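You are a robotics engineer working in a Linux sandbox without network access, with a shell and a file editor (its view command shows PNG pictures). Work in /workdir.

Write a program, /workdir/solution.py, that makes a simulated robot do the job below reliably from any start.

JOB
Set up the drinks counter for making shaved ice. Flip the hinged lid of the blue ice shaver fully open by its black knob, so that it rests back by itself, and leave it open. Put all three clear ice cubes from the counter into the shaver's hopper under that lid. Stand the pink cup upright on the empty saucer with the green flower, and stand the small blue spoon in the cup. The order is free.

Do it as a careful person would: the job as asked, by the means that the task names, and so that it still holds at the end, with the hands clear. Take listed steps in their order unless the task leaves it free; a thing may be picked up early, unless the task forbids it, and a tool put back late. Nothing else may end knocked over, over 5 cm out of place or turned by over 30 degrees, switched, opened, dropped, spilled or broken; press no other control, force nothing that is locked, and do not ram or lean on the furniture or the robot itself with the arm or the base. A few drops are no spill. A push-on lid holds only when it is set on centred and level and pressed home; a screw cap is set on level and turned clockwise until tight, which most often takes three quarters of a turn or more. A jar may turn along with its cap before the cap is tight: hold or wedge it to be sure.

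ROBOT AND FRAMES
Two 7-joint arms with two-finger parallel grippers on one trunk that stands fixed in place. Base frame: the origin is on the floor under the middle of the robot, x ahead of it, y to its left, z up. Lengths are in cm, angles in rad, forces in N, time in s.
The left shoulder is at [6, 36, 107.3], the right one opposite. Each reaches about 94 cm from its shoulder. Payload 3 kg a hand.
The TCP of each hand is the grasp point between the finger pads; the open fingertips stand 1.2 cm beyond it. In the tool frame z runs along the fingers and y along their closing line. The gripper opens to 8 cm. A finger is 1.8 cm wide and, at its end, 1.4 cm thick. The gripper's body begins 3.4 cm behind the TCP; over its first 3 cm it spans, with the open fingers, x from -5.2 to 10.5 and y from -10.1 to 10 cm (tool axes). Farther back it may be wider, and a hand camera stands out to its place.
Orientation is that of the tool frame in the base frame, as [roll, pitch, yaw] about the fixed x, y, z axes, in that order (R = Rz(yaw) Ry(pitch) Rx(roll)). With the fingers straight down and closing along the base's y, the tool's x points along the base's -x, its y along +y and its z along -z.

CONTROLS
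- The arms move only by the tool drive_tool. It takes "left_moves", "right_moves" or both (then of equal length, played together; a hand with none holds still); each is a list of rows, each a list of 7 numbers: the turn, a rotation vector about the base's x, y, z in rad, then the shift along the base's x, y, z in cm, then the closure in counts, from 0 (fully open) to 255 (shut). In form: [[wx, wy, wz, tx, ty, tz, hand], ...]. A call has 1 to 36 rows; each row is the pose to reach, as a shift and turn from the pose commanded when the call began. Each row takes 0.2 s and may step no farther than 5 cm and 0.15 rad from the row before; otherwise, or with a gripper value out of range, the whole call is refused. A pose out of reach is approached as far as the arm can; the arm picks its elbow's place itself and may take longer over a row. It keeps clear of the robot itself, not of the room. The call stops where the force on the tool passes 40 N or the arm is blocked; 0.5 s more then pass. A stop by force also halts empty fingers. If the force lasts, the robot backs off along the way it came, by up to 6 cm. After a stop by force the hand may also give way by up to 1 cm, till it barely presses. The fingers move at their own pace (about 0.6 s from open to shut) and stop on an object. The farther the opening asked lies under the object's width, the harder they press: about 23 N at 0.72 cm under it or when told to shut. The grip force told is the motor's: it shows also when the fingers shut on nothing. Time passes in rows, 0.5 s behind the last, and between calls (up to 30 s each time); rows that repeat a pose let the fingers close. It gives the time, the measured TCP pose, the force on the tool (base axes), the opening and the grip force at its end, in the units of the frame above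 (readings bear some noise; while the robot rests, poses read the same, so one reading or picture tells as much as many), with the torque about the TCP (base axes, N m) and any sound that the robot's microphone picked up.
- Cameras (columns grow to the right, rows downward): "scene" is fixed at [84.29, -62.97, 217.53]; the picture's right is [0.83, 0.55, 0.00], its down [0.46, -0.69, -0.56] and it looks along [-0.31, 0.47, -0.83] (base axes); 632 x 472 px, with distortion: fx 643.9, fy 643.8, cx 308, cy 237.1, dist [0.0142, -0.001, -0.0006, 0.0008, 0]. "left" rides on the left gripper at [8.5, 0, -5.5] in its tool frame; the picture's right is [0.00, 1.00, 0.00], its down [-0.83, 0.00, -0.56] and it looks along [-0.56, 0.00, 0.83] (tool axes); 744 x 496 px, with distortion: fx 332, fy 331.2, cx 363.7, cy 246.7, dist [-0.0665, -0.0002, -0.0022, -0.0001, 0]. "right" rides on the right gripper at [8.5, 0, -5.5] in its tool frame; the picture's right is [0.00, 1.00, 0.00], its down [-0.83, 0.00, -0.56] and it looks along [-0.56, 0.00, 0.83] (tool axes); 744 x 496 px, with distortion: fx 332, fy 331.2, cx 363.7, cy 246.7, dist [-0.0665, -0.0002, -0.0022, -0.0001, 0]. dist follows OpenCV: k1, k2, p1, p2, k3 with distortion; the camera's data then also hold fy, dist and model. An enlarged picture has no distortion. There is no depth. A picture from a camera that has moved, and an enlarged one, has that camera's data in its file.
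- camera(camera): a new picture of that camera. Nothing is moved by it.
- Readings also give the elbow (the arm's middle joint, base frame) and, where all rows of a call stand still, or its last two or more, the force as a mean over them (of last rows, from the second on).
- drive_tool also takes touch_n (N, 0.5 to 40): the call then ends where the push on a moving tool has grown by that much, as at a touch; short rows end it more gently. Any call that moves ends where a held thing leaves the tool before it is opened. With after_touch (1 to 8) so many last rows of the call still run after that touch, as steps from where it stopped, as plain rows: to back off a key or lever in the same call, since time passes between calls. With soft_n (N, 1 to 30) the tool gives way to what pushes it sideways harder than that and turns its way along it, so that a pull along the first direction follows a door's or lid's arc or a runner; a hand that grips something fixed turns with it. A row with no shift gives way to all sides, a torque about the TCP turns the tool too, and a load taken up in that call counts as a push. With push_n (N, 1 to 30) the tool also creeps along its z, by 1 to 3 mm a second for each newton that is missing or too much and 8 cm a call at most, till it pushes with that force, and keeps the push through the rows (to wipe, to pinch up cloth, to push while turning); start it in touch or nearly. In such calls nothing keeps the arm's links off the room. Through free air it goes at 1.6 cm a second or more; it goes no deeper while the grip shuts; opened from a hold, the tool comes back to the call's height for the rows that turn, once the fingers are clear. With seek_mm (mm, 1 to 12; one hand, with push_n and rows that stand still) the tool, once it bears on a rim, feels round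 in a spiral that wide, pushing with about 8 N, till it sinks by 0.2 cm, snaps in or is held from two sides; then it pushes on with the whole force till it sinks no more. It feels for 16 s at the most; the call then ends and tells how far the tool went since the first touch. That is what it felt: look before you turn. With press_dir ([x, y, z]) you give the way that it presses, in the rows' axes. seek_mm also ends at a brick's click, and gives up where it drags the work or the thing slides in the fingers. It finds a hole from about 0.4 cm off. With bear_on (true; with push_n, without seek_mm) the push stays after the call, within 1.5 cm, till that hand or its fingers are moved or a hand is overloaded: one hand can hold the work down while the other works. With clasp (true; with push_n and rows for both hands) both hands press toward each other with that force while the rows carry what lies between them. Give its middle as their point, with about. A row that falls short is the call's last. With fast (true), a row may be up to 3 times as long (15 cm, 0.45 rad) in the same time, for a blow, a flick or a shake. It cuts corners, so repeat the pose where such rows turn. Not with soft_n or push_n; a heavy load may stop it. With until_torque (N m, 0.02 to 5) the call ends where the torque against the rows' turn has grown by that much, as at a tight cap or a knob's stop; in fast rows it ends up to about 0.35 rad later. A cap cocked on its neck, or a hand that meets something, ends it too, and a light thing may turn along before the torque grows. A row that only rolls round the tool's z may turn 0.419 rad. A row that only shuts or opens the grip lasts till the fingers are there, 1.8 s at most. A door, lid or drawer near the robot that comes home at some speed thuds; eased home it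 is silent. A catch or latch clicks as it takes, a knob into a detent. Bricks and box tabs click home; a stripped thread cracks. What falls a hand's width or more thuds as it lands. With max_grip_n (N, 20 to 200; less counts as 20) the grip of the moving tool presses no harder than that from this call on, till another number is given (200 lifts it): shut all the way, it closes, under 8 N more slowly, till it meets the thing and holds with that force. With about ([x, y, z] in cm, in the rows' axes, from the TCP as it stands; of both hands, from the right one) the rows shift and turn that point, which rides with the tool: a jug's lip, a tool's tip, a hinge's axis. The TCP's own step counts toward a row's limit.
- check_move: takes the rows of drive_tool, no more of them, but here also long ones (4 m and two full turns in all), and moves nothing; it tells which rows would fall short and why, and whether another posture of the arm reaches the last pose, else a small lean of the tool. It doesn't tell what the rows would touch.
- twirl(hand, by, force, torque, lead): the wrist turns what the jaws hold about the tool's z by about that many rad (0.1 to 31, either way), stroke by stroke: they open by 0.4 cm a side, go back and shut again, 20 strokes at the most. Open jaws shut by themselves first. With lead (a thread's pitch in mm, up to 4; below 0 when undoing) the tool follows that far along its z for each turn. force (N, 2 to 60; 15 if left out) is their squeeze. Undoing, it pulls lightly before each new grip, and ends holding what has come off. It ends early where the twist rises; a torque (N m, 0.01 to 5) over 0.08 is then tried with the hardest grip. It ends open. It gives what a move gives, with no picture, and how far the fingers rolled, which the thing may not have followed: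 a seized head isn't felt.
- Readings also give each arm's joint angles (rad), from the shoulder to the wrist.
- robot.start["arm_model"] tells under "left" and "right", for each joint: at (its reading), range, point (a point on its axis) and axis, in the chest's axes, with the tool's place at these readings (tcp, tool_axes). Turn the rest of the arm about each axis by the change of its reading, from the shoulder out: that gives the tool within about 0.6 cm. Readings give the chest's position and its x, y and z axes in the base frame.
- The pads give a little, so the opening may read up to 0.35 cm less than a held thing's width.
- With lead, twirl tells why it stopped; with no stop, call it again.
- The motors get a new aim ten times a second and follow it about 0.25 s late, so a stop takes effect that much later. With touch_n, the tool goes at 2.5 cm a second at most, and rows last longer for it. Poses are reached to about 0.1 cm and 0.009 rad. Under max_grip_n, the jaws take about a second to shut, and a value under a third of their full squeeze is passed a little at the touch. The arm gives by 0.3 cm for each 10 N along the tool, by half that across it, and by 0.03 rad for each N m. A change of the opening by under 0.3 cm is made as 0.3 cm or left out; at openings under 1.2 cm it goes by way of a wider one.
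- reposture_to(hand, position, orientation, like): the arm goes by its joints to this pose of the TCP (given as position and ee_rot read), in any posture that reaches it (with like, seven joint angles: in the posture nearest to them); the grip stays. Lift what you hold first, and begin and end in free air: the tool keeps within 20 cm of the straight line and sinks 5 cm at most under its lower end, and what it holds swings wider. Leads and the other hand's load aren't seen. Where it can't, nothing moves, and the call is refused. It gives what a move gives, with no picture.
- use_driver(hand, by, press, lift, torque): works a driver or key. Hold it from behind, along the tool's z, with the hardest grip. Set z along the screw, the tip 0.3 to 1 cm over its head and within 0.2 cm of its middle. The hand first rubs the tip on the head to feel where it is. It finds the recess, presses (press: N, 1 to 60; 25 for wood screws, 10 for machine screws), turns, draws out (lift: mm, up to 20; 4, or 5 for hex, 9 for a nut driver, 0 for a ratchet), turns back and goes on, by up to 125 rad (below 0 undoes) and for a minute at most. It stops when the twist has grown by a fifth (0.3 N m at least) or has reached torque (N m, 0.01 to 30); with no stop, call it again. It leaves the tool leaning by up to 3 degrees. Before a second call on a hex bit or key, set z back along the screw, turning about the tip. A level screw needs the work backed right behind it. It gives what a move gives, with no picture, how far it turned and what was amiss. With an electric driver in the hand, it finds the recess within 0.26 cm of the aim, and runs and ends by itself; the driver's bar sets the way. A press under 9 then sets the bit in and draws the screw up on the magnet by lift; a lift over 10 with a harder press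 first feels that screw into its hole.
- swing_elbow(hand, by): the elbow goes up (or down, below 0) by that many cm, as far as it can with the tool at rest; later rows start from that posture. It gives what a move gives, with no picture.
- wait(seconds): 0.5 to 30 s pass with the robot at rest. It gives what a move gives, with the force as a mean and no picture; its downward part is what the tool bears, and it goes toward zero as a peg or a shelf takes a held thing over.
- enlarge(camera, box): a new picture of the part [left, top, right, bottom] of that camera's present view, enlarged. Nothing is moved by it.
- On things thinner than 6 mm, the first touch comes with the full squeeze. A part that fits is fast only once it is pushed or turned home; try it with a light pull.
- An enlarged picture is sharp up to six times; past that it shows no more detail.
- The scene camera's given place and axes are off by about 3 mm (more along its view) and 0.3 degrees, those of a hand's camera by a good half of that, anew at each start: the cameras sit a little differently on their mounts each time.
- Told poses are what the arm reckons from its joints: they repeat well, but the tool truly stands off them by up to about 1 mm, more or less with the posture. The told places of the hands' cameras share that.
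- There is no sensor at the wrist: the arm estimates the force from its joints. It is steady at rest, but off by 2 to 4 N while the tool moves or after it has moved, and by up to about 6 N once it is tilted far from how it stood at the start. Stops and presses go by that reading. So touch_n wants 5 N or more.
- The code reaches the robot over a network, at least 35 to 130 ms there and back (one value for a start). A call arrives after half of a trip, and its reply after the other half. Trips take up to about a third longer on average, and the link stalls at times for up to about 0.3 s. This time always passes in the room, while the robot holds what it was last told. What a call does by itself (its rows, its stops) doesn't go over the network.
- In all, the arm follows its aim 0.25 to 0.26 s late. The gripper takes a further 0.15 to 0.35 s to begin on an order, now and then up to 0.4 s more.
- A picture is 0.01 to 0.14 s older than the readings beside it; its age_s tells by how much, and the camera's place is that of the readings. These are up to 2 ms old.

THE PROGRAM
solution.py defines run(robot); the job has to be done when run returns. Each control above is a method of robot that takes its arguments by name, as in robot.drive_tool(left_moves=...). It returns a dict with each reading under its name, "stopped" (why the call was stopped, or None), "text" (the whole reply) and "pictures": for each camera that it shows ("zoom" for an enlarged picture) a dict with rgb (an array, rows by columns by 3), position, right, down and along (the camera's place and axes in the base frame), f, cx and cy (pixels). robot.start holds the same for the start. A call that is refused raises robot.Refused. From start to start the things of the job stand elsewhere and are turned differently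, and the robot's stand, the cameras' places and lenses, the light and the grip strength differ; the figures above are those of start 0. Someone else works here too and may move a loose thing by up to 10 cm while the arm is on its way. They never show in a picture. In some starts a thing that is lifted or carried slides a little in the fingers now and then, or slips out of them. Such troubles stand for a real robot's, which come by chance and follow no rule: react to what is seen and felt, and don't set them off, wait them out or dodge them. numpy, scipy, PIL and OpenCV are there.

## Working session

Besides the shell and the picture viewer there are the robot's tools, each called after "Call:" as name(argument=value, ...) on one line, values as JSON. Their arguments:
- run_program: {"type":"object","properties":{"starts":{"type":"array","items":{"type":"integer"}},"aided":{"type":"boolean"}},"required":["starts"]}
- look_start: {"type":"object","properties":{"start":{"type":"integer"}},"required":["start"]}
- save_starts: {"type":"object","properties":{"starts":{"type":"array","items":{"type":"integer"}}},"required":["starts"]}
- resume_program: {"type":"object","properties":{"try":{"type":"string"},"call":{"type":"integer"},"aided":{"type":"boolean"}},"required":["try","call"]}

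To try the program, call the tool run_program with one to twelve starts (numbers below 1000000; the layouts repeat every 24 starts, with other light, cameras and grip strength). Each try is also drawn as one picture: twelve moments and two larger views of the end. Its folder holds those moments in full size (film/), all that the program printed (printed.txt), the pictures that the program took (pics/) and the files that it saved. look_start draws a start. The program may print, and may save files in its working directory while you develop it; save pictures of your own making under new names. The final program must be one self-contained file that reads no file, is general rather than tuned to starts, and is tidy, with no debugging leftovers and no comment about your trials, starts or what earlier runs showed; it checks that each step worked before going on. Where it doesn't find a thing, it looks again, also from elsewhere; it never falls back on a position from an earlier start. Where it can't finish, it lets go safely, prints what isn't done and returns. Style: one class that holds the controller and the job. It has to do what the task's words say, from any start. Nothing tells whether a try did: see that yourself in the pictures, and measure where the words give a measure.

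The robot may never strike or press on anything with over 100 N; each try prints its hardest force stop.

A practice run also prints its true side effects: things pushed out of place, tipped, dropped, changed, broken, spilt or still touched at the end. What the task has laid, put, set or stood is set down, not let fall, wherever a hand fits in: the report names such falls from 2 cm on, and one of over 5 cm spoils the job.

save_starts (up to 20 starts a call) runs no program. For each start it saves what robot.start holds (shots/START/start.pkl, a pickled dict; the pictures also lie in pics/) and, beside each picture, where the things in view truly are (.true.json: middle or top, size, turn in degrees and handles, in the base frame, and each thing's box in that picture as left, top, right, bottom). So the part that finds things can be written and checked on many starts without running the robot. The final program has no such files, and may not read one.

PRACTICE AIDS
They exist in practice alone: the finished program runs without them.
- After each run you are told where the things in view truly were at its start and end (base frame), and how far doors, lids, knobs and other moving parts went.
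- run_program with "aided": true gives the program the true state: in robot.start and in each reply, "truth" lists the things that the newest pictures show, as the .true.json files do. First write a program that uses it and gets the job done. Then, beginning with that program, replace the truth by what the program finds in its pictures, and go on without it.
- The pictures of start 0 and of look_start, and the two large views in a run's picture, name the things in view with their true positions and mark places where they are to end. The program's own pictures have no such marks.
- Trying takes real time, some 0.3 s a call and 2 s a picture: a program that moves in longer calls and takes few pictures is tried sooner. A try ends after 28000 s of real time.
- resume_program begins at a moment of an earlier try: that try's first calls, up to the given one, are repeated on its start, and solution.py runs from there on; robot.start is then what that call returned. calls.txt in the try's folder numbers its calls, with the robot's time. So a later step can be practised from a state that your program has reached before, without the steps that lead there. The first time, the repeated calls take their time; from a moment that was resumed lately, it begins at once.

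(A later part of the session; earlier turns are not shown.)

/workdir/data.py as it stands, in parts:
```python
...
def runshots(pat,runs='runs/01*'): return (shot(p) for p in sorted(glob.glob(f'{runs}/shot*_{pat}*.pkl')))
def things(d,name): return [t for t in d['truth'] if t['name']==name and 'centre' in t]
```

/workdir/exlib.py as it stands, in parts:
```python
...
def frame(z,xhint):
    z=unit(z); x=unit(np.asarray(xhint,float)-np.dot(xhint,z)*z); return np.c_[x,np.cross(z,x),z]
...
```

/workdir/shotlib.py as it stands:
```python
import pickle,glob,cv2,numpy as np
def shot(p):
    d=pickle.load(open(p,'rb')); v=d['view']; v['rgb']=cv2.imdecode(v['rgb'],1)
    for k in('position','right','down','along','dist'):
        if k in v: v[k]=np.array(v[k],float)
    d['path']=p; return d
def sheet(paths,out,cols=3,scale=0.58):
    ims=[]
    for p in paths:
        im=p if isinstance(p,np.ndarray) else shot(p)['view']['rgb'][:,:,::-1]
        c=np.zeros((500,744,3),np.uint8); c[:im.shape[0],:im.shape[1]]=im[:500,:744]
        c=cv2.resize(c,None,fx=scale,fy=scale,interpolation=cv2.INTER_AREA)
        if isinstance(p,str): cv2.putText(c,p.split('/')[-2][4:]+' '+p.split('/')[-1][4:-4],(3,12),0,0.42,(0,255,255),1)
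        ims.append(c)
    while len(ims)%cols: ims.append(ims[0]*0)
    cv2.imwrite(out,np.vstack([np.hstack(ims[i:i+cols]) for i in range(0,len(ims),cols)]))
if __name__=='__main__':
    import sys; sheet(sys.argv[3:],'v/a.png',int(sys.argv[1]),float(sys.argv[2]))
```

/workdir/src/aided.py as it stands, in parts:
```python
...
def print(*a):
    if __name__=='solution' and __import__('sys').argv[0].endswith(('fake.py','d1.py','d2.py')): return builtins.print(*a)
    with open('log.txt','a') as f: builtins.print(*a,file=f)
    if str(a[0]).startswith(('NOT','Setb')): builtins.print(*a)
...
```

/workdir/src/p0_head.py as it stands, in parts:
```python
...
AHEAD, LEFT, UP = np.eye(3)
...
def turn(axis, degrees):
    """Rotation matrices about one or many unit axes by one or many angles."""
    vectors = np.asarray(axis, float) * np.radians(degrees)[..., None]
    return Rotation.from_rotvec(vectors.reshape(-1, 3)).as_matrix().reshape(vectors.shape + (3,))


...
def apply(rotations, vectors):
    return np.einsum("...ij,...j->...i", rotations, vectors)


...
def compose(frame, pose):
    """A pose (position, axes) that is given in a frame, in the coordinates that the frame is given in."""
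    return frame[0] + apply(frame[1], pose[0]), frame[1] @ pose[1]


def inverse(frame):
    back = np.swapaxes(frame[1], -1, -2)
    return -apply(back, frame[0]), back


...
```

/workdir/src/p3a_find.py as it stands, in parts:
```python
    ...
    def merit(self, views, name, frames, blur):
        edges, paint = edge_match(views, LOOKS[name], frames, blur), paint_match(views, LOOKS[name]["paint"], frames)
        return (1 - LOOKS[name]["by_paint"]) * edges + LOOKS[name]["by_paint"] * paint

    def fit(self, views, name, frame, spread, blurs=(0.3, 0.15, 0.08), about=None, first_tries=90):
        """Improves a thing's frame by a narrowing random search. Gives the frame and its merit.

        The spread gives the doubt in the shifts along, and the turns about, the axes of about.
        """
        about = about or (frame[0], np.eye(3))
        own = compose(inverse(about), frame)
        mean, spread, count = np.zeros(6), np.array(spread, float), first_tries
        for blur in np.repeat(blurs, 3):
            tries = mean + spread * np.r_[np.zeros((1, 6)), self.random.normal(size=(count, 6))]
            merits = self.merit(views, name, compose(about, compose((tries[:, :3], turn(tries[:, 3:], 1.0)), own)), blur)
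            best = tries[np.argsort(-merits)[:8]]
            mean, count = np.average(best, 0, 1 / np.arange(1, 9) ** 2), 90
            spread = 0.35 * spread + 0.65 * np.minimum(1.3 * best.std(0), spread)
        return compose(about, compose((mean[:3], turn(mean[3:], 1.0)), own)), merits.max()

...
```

```bash
cd /workdir && cat vt.py data.py t9.py t1.py t6.py fake.py fakeall.sh
```

```text
# vision test helpers
import numpy as np,cv2,glob,time,itertools
from data import *
exec(open('src/p0_head.py').read()+open('src/p1_vision.py').read()+open('src/p1b_looks.py').read()+open('src/p2_arm.py').read()+'\n'+open('src/p3a_find.py').read()+open('src/p4_job.py').read())
np.set_printoptions(precision=2,suppress=True,linewidth=170)
def truths(d):
    o={}
    for t in things(d,'ice shaver lid'):
        f=np.array(t['pivot'])-HINGE; o['shaver']=[(f,np.eye(3))]; R=turn(LEFT,float(t['now'])); o['lid']=[(f+HINGE-R@HINGE,R)]; o['angle']=t['now']; o['grater']=[(f+[4,38,0],np.eye(3))]
    for t in things(d,'sundae cup'): o['cup']=[(np.array(t['centre'])-3.3*UP,np.eye(3))]
    for t in things(d,'talavera saucer'):
        if t['centre'][1]<38: o['saucer']=[(np.array(t['centre'])-UP,np.eye(3))]
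    for t in things(d,'enamel spoon'): o['spoon']=[(np.array(t['centre']),turn(UP,t['yaw'])@turn(LEFT,float(t['tilt'])))]
    for t in things(d,'ice cube'): o.setdefault('cube',[]).append((np.array(t['centre']),turn(UP,t['yaw'])))
    return o
def overlay(view,items,zoom=1):
    im=cv2.resize(view['rgb'][:,:,::-1],None,fx=zoom,fy=zoom,interpolation=cv2.INTER_CUBIC)
    for name,(p,R),col in items:
        m,s,a,b=np.moveaxis(LOOKS[name]['edges'],1,0); eye=R.T@(view['position']-p)
        on=(((eye-m)*a).sum(1)>0)!=(((eye-m)*b).sum(1)>0)
        uv,dep=project(view,placed(m[on],p,R))
        for u in (uv[dep>1]+0.5)*zoom-0.5:
            if abs(u).max()<5000: cv2.circle(im,tuple(int(x) for x in (u*16).round()),16,col,-1,cv2.LINE_AA,4)
    return im
def crop(im,view,c,r,zoom=1,size=300):
    uv,dep=project(view,np.array(c,float)); h=r*view['f']/dep*zoom; uv=uv*zoom
    M=np.array([[1,0,h-uv[0]],[0,1,h-uv[1]]])*(size/(2*h)); return cv2.warpAffine(im,M,(size,size),flags=cv2.INTER_AREA)
def tile(ims,cols,out='v/a.png'):
    ims=list(ims)
    while len(ims)%cols: ims.append(ims[0]*0)
    cv2.imwrite(out,np.vstack([np.hstack(ims[i:i+cols]) for i in range(0,len(ims),cols)]))

ST=pickle.load(open('shots/0/start.pkl','rb'))
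class R0: start=ST
BOT=ShavedIceSetup(R0)
def reset():
    b=BOT; b.shaver=b.grater=b.saucer=b.cup=b.spoon=None; b.lid=0.0; b.cubes=[]; b.front=None; return b
MOUNT={}
def mkview(d,cal=True):
    run=d['path'].rsplit('/',1)[0]
    if cal and run not in MOUNT:
        BOT.mount={h:np.zeros(3) for h in HANDS}
        for h in HANDS: BOT.check_mount(h,mkview(next(runshots('top_'+h,run)),False))
        MOUNT[run]=BOT.mount
    if cal: BOT.mount=MOUNT[run]
    r={}
    for h in HANDS:
        r[h+'_joint angles']=d['joints'][h]; r[h+'_grip_width']=d['widths'][h]; r[h+'_position']=d['poses'][h][0]; r[h+'_ee_rot']=Rotation.from_matrix(d['poses'][h][1]).as_euler('xyz')
    BOT.reading=r; return BOT.as_view(d['view'],d['camera'])
def startviews(n):
    BOT.reading=pickle.load(open(f'shots/{n}/start.pkl','rb')); ds=startshots(n)
    return [BOT.as_view(d['view'],d['camera']) for d in ds],{k:v for d in ds for k,v in truths(d).items()}
def know(T):
    b=reset()
    if 'shaver' in T: b.shaver=T['shaver'][0]; b.grater=T['grater'][0]; b.lid=T['angle']
    return b
def err(f,t,sym=360):
    y=np.degrees(np.arctan2(f[1][1,0],f[1][0,0])-np.arctan2(t[1][1,0],t[1][0,0])); return np.r_[(f[0]-t[0])[:2],(y+sym/2)%sym-sym/2]
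import glob,json,pickle,numpy as np,cv2
from shotlib import shot
def startshots(n):
    st=pickle.load(open(f'shots/{n}/start.pkl','rb')); out=[]
    for c,v in st['pictures'].items():
        t=json.load(open(f'shots/{n}/pics/000_{c}.true.json'))
        v={k:(np.array(x,float) if isinstance(x,(list,tuple)) else x) for k,x in v.items()}
        out.append(dict(view=v,truth=t if isinstance(t,list) else t['things'],camera=c,tag='start',path=f'shots/{n}/{c}'))
    return out
def runshots(pat,runs='runs/01*'): return (shot(p) for p in sorted(glob.glob(f'{runs}/shot*_{pat}*.pkl')))
def things(d,name): return [t for t in d['truth'] if t['name']==name and 'centre' in t]
from vt import *
import sys
rng=np.random.default_rng(1)
for tag,name in (('overhopper','cube'),('cupheld','cup'),('spoonheld','spoon')):
  out=name
  for run in sorted(glob.glob('runs/010_*'))[int(sys.argv[1])::2]:
    S=list(runshots('',run)); T0={}
    for i,d in enumerate(S):
        T=truths(d); T0.update(T)
        if d['tag']!=tag: continue
        h=d['camera']; vs=[mkview(x) for x in S[i:i+3] if x['tag'].startswith(tag) and x['camera']!='scene' and abs(x['t']-d['t'])<1]
        b=know(T0); L=d['load'][h]; tcp=d['poses'][h][0]; c=min(T0[name],key=lambda c:np.linalg.norm(c[0]-tcp)); res=[]
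        for trial in range(2):
            b.load={k:None for k in HANDS}; b.load[h]=dict(L); was=b.held_frame(h)
            if trial:
                ab=(tcp,was[1] if name=='spoon' else d['poses'][h][1]); sh={'cube':[.6,0,.4,15],'cup':[0,0,-1,25],'spoon':[5,0,0,20]}[name]; sg=rng.choice([-1,1],2)
                f=compose(ab,compose((np.array(sh[:3])*sg[0],turn(LEFT,float(sh[3]*sg[1]))),compose(inverse(ab),was))); b.hold(h,name,compose(inverse(f),b.pose(h)),L['shape'],L['widths'])
            off=b.find_load(vs,h); f=b.held_frame(h); mid=f[0]+(3.3*f[1][:,2]-3.3*UP if name=='cup' else 0)
            res+=[np.linalg.norm(mid-c[0])]+([off,b.merit(vs,name,(f[0][None],f[1][None]),0.1)[0]] if not trial else [])
        out+=' |%s e%.1f o%.1f m%.2f e%.1f'%(run[-2:],*res)
        if name=='cup':
            b.saucer=T0['saucer'][0][0]+rng.normal(size=3)*[4,4,0]; s=b.find_saucer(vs,c,b.saucer); out+=' s%.1f'%(np.linalg.norm(s-T0['saucer'][0][0]) if s is not None else 99)
  print(out,flush=True)
from vt import *
for run in sorted(glob.glob('runs/010_*')):
    ds=list(runshots('top_',run)); views=[mkview(d) for d in ds]; T={}
    for d in runshots('',run):
        for k,v in truths(d).items(): T.setdefault(k,v)
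        if d['tag']=='shavertop': break
    b=reset(); out=run[-2:]; t=time.process_time()
    for name,cov in (('shaver',()),('grater',('shaver','lid')),('saucer',('shaver','lid','grater')),('cup',('shaver','lid','grater')),('spoon',('shaver','lid','hopper','grater','cup'))):
        b.mind_cover(views,*cov); F=b.search(views,name); f,m=F[0]
        setattr(b,name,f if name!='saucer' else f[0])
        other=max([mm for ff,mm in F if np.linalg.norm(ff[0]-f[0])>2],default=0)
        out+=' | %s %s %.2f/%.2f'%(name[:3],err(f,T[name][0])[:3 if name in('shaver','spoon','grater') else 2].round(1) if name in T else None,m,other)
    print(out,'%.1fs'%(time.process_time()-t))
from vt import *
import sys
for pat,name,cov,sym in (('cubeclose','cube',('shaver','legs','hopper','lid','grater'),90),('cupclose','cup',('shaver','lid','grater'),360),('spoonclose','spoon',('shaver','legs','hopper','lid','grater'),360)):
    R=[];t=time.process_time()
    for d in runshots(pat):
        T=truths(d); v=mkview(d); b=know(T); b.mind_cover([v],*cov); tcp=d['poses'][d['camera']][0]
        if name not in T: print('not in view',d['path']); continue
        c=min(T[name],key=lambda c:np.linalg.norm(c[0]-tcp)); F=b.search([v],name,near=c[0],count=3)
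        tr=[(f,m) for f,m in F if np.linalg.norm(f[0]-c[0])<1]; fa=[m for f,m in F if all(np.linalg.norm(f[0]-k[0])>2 for k in T[name])]
        R.append(np.r_[tr[0][1] if tr else 0,max(fa,default=0),err(tr[0][0],c,sym) if tr else [9,9,9]])
        if not tr: print('missed',d['path'],c[0],tcp)
    R=np.array(R); print(name,'true',np.sort(R[:,0])[:8],'false',np.sort(R[:,1])[::-1][:6],'err',np.sort(np.abs(R[:,2:]),0)[-3:].T.tolist().__repr__()[:0],np.sort(np.abs(R[:,2:]),0)[-3:].T.ravel(),(time.process_time()-t)/len(R))
import os; os.environ['OMP_NUM_THREADS']='1'; os.environ['OPENBLAS_NUM_THREADS']='1'
import sys,json,pickle,copy,time,numpy as np
import solution as S
from scipy.spatial.transform import Rotation as Rot
class Fake:
    fake=True
    class Refused(Exception): pass
    def __init__(s,n):
        s.start=pickle.load(open(f'shots/{n}/start.pkl','rb')); T={}
        for c in('scene','left','right'):
            for t in json.load(open(f'shots/{n}/pics/000_{c}.true.json'))['things']:
                if 'centre' in t: T[(t['name'],tuple(t['centre']))]=t
        s.truth=list(T.values()); s.start['truth']=s.truth; s.r=dict(s.start); s.held={}; s.calls=0
        s.q={h:np.array(s.start[h+'_joint angles']) for h in S.HANDS}
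    def bind(s,j): s.j=j; s.cmd={h:j.links(h,s.q[h])[2] for h in S.HANDS}
    def reply(s):
        s.calls+=1; r=dict(s.r); r['truth']=s.truth; r['text']=''; r['stopped']=getattr(s,'stop',None); s.stop=None
        for h in S.HANDS:
            p,R=s.j.links(h,s.q[h])[2]; r[h+'_position']=p.round(2).tolist(); r[h+'_ee_rot']=Rot.from_matrix(R).as_euler('xyz').tolist(); r[h+'_joint angles']=s.q[h].tolist()
            if h in s.held:
                t,loc=s.held[h]
                if t['name']=='ice shaver lid':
                    d=p+0.3*R[:,2]-t['pivot']; t['now']=float(np.degrees(np.arctan2(d[2],-d[0]))%360-14.9)
                else: t['centre']=(p+R@loc).round(1).tolist(); a=(R@s.heldR)[:,0]; t['yaw']=float(np.degrees(np.arctan2(a[1],a[0])))
            l=[t for t in s.truth if t['name']=='ice shaver lid'][0]; d=p+1.2*R[:,2]-l['pivot']
            if l['now']>60 and r[h+'_grip_width']<0.1 and np.linalg.norm(d)<12 and np.degrees(np.arctan2(d[2],-d[0]))>100: l['now']=110
        return r
    def drive_tool(s,**k):
        h='left' if 'left_moves' in k else 'right'; rows=np.array(k[h+'_moves']); p0,R0=s.cmd[h]
        d=np.diff(np.r_[np.zeros((1,7)),rows],axis=0)
        assert len(rows)<=36 and np.linalg.norm(d[:,3:6],axis=1).max()<=5
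        Rs=Rot.from_rotvec(np.r_[np.zeros((1,3)),rows[:,:3]]); assert (Rs[1:]*Rs[:-1].inv()).magnitude().max()<=0.15
        for r in rows:
            p,R=p0+r[3:6],Rot.from_rotvec(r[:3]).as_matrix()@R0; q,ok=s.j.solve(h,s.q[h],p,R,8); s.q[h]=q
            if 'touch_n' in k and s.j.load[h] is None and S.placed(np.array([[-.9,0,1.2],[.9,0,1.2]]),p,R)[:,2].min()<89.95: p=p+[0,0,90-S.placed(np.array([[-.9,0,1.2],[.9,0,1.2]]),p,R)[:,2].min()]; s.q[h]=s.j.solve(h,q,p,R,8)[0]; s.stop='touch'; break
        s.cmd[h]=s.j.links(h,s.q[h])[2]; s.r['t']=round(s.r['t']+0.6+0.2*len(rows),1)
        w=8*(1-rows[-1,6]/255); s.r[h+'_grip_force']=0
        if h in s.held and w>s.r[h+'_grip_width']:
            t,_=s.held.pop(h)
            if t['name']=='ice cube': t['centre'][2]=111.7 if t['centre'][2]>105 else 91.3
            if t['name']=='enamel spoon':
                t['tilt']=42 if t['centre'][2]>93 else 0
                if not t['tilt']: t['centre'][2]=90.2
            if t['name']=='sundae cup': t['centre'][2]=94.3
        if h not in s.held and w<s.r[h+'_grip_width']-0.1 and w<2:
            for t in s.truth:
                c=np.array(t['handles'][0] if 'handles' in t else t['centre']); rad={'ice cube':2.2,'sundae cup':5.5,'enamel spoon':5.5,'ice shaver lid':1}.get(t['name'],0)
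                if np.linalg.norm(c-p)<rad and (t['name']!='sundae cup' or p[2]>93.5) and (t['name']!='enamel spoon' or p[2]<92): s.held[h]=(t,R.T@(np.array(t['centre'])-p)); s.heldR=R.T@S.turn(S.UP,float(t.get('yaw',0))); s.r[h+'_grip_width']={'ice cube':2.76,'sundae cup':.3,'enamel spoon':.8,'ice shaver lid':2.16}[t['name']]; break
        if h not in s.held: s.r[h+"_grip_width"]=w
        if os.environ.get("DBG"): print("DRV",h,np.round(p,2),round(w,2),s.r[h+"_grip_width"],list(s.held))
        return s.reply()
    def reposture_to(s,hand,position,orientation,like):
        s.r['t']=round(s.r['t']+0.8+np.abs(s.q[hand]-like).max()/0.75,1); s.q[hand]=np.array(like); s.cmd[hand]=s.j.links(hand,s.q[hand])[2]; return s.reply()
    def camera(s,camera): s.calls+=1; return dict(truth=s.truth,pictures=s.start['pictures'])
    def enlarge(s,camera,box): s.calls+=1; return dict(truth=s.truth,pictures={'zoom':s.start['pictures'][camera]})
for n in (sys.argv[1:] if __name__=="__main__" else []):
    print('=====',n); f=Fake(int(n)); j=S.Aided(f); f.bind(j); t=time.process_time(); j.run(); print('=====',n,'robot time',f.r['t'],'calls',f.calls,'cpu',round(time.process_time()-t))
#!/bin/bash
mkdir -p fk; echo $@ | tr ' ' '\n' | xargs -P2 -I{} sh -c 'timeout 250 python3 fake.py {} > fk/{}.txt 2>&1'
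for n in $@; do echo "$n: $(grep -c Setback fk/$n.txt) setb; $(grep -c 'NOT DONE' fk/$n.txt) notdone; $(grep 'swing to' fk/$n.txt | tr -d '\n' | cut -c1-40); falls $(grep release fk/$n.txt | awk '{printf "%s%s ",substr($2,1,1),$3}' | cut -c1-80); $(tail -1 fk/$n.txt | cut -c7-100)"; done
```

```bash
cd /workdir && cat > mv.py <<'E'
from data import *
import sys
for run in sorted(glob.glob(sys.argv[1])):
    last={}; out=[]
    for d in runshots('',run):
        held=[l['name'] for l in d['load'].values() if l]
        for nm,key in (('sundae cup','cup'),('enamel spoon','spoon'),('talavera saucer','saucer')):
            for t in things(d,nm):
                c=np.array(t['centre'])
                if key=='saucer' and c[1]>40: continue
                if key in last and key not in held and not last[key][2] and np.linalg.norm(c-last[key][0])>1: out.append('%s %s->%s %s %.1f'%(key,last[key][1],d['tag'],np.round(c-last[key][0],1).tolist(),d['t']))
                last[key]=(c,d['tag'],key in held)
        for t in things(d,'ice cube'):
            c=np.array(t['centre'])
            if c[2]>93: continue
            L=last.setdefault('cubes',[])
            if all(np.linalg.norm(c-k)>1 for k in L):
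                if d['t']>12: out.append('cube new %s %s %.1f'%(d['tag'],c.tolist(),d['t']))
                L.append(c)
    print(run[-2:],out)
E
python3 mv.py 'runs/010_*'; grep -h "Setb" runs/*/printed.txt | sort | uniq -c
```

```text
25 ['cube new cubeclose [64.6, 17.1, 91.3] 155.6', 'cup over->cupclose [5.4, 3.1, 0.0] 196.8', 'cup cupclose->over [-2.5, 5.3, 0.0] 212.9']
27 ['cup over->cupclose [-4.8, 5.9, 0.0] 170.1']
28 ['cube new spoonclose [58.4, -13.0, 92.8] 173.0']
29 []
32 ['spoon spoonclose->over [-23.8, 19.0, 0.0] 213.2']
38 ['spoon spoonclose->over [-3.6, -12.3, 0.0] 235.2']
39 []
40 []
41 ['spoon spoonclose->over [4.5, 4.6, 0.0] 198.2', 'spoon spoonclose->over [-4.6, 1.8, 0.0] 222.7']
44 []
45 []
46 []
     23 Setback: it found no way there; nothing moved.
      1 Setback: no free way for the left arm.
      1 Setback: the cup slipped out of the fingers.
      1 Setback: the fingers did not close on the spoon.
      8 Setback: the lid is not open.
      1 Setback: the right arm was held up (stopped (right hand): the held thing left the tool; the commanded pose is now the measured one).
      1 Setback: the right hand was held up (stopped in row 1 (right hand): the force on the tool changed by as much as was asked; the commanded pose now lies on the row's line, as far along as the tool got).
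      1 Setback: the spoon slipped out of the fingers.
```

```bash
cd /workdir && python3 - <<'E'
import re
p='src/p3a_find.py'; s=open(p).read()
s=s.replace('''        about = about or (frame[0], np.eye(3))
        own = compose(inverse(about), frame)
        mean,''','''        def moved(changes):
            turned = turn(changes[..., 3:], 1.0)
            return compose(about, compose((apply(turned, changes[..., :3]), turned), compose(inverse(about), frame)))

        about = about or (frame[0], np.eye(3))
        mean,''')
s=s.replace("merits = self.merit(views, name, compose(about, compose((tries[:, :3], turn(tries[:, 3:], 1.0)), own)), blur)","merits = self.merit(views, name, moved(tries), blur)")
s=s.replace("return compose(about, compose((mean[:3], turn(mean[3:], 1.0)), own)), merits.max()","return moved(mean), merits.max()")
s=s.replace("The spread gives the doubt in the shifts along, and the turns about, the axes of about.","The spread gives the doubt in the shifts along the axes of about, and in the turns round them that follow.")
open(p,'w').write(s)
p='t9.py'; s=open(p).read()
s=s.replace("f=compose(ab,compose((np.array(sh[:3])*sg[0],turn(LEFT,float(sh[3]*sg[1]))),","Rr=turn(LEFT,float(sh[3]*sg[1])); f=compose(ab,compose((Rr@np.array(sh[:3])*sg[0],Rr),").replace("(('overhopper','cube'),","(")
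open(p,'w').write(s)
E
export OMP_NUM_THREADS=1 OPENBLAS_NUM_THREADS=1; python3 t9.py 0 > c1.out 2>&1 & python3 t9.py 1 > c2.out 2>&1; wait; cat c1.out c2.out
```

```text
cup |25 e0.2 o0.6 m0.72 e0.2 s0.1 |28 e0.1 o0.4 m0.75 e0.1 s0.4 |32 e0.2 o0.5 m0.80 e0.2 s0.2 |39 e0.3 o0.4 m0.76 e0.4 s0.2 |41 e0.1 o0.5 m0.79 e0.1 s0.2 |45 e0.0 o0.4 m0.74 e0.0 s0.2
spoon |25 e0.2 o0.6 m0.86 e0.2 |28 e0.2 o0.4 m0.69 e0.2 |32 e0.2 o0.2 m0.89 e0.2 |39 e0.2 o0.2 m0.81 e0.2 |41 e0.2 o0.6 m0.53 e0.3 |45 e0.1 o0.1 m0.88 e0.1
cup |27 e0.1 o0.3 m0.69 e0.0 s0.2 |29 e0.1 o0.3 m0.69 e0.1 s0.3 |38 e0.2 o0.7 m0.74 e0.2 s0.1 |38 e0.3 o0.7 m0.64 e0.1 s0.3 |40 e0.2 o0.5 m0.78 e0.2 s0.1 |44 e0.2 o0.5 m0.75 e0.2 s0.1 |46 e0.1 o0.7 m0.81 e0.2 s0.2
spoon |27 e0.2 o0.4 m0.67 e8.7 |29 e0.4 o0.8 m0.64 e0.5 |38 e0.1 o0.4 m0.67 e0.0 |40 e0.3 o0.2 m0.67 e0.2 |44 e0.5 o0.5 m0.65 e0.5 |46 e0.1 o0.2 m0.72 e0.2
```

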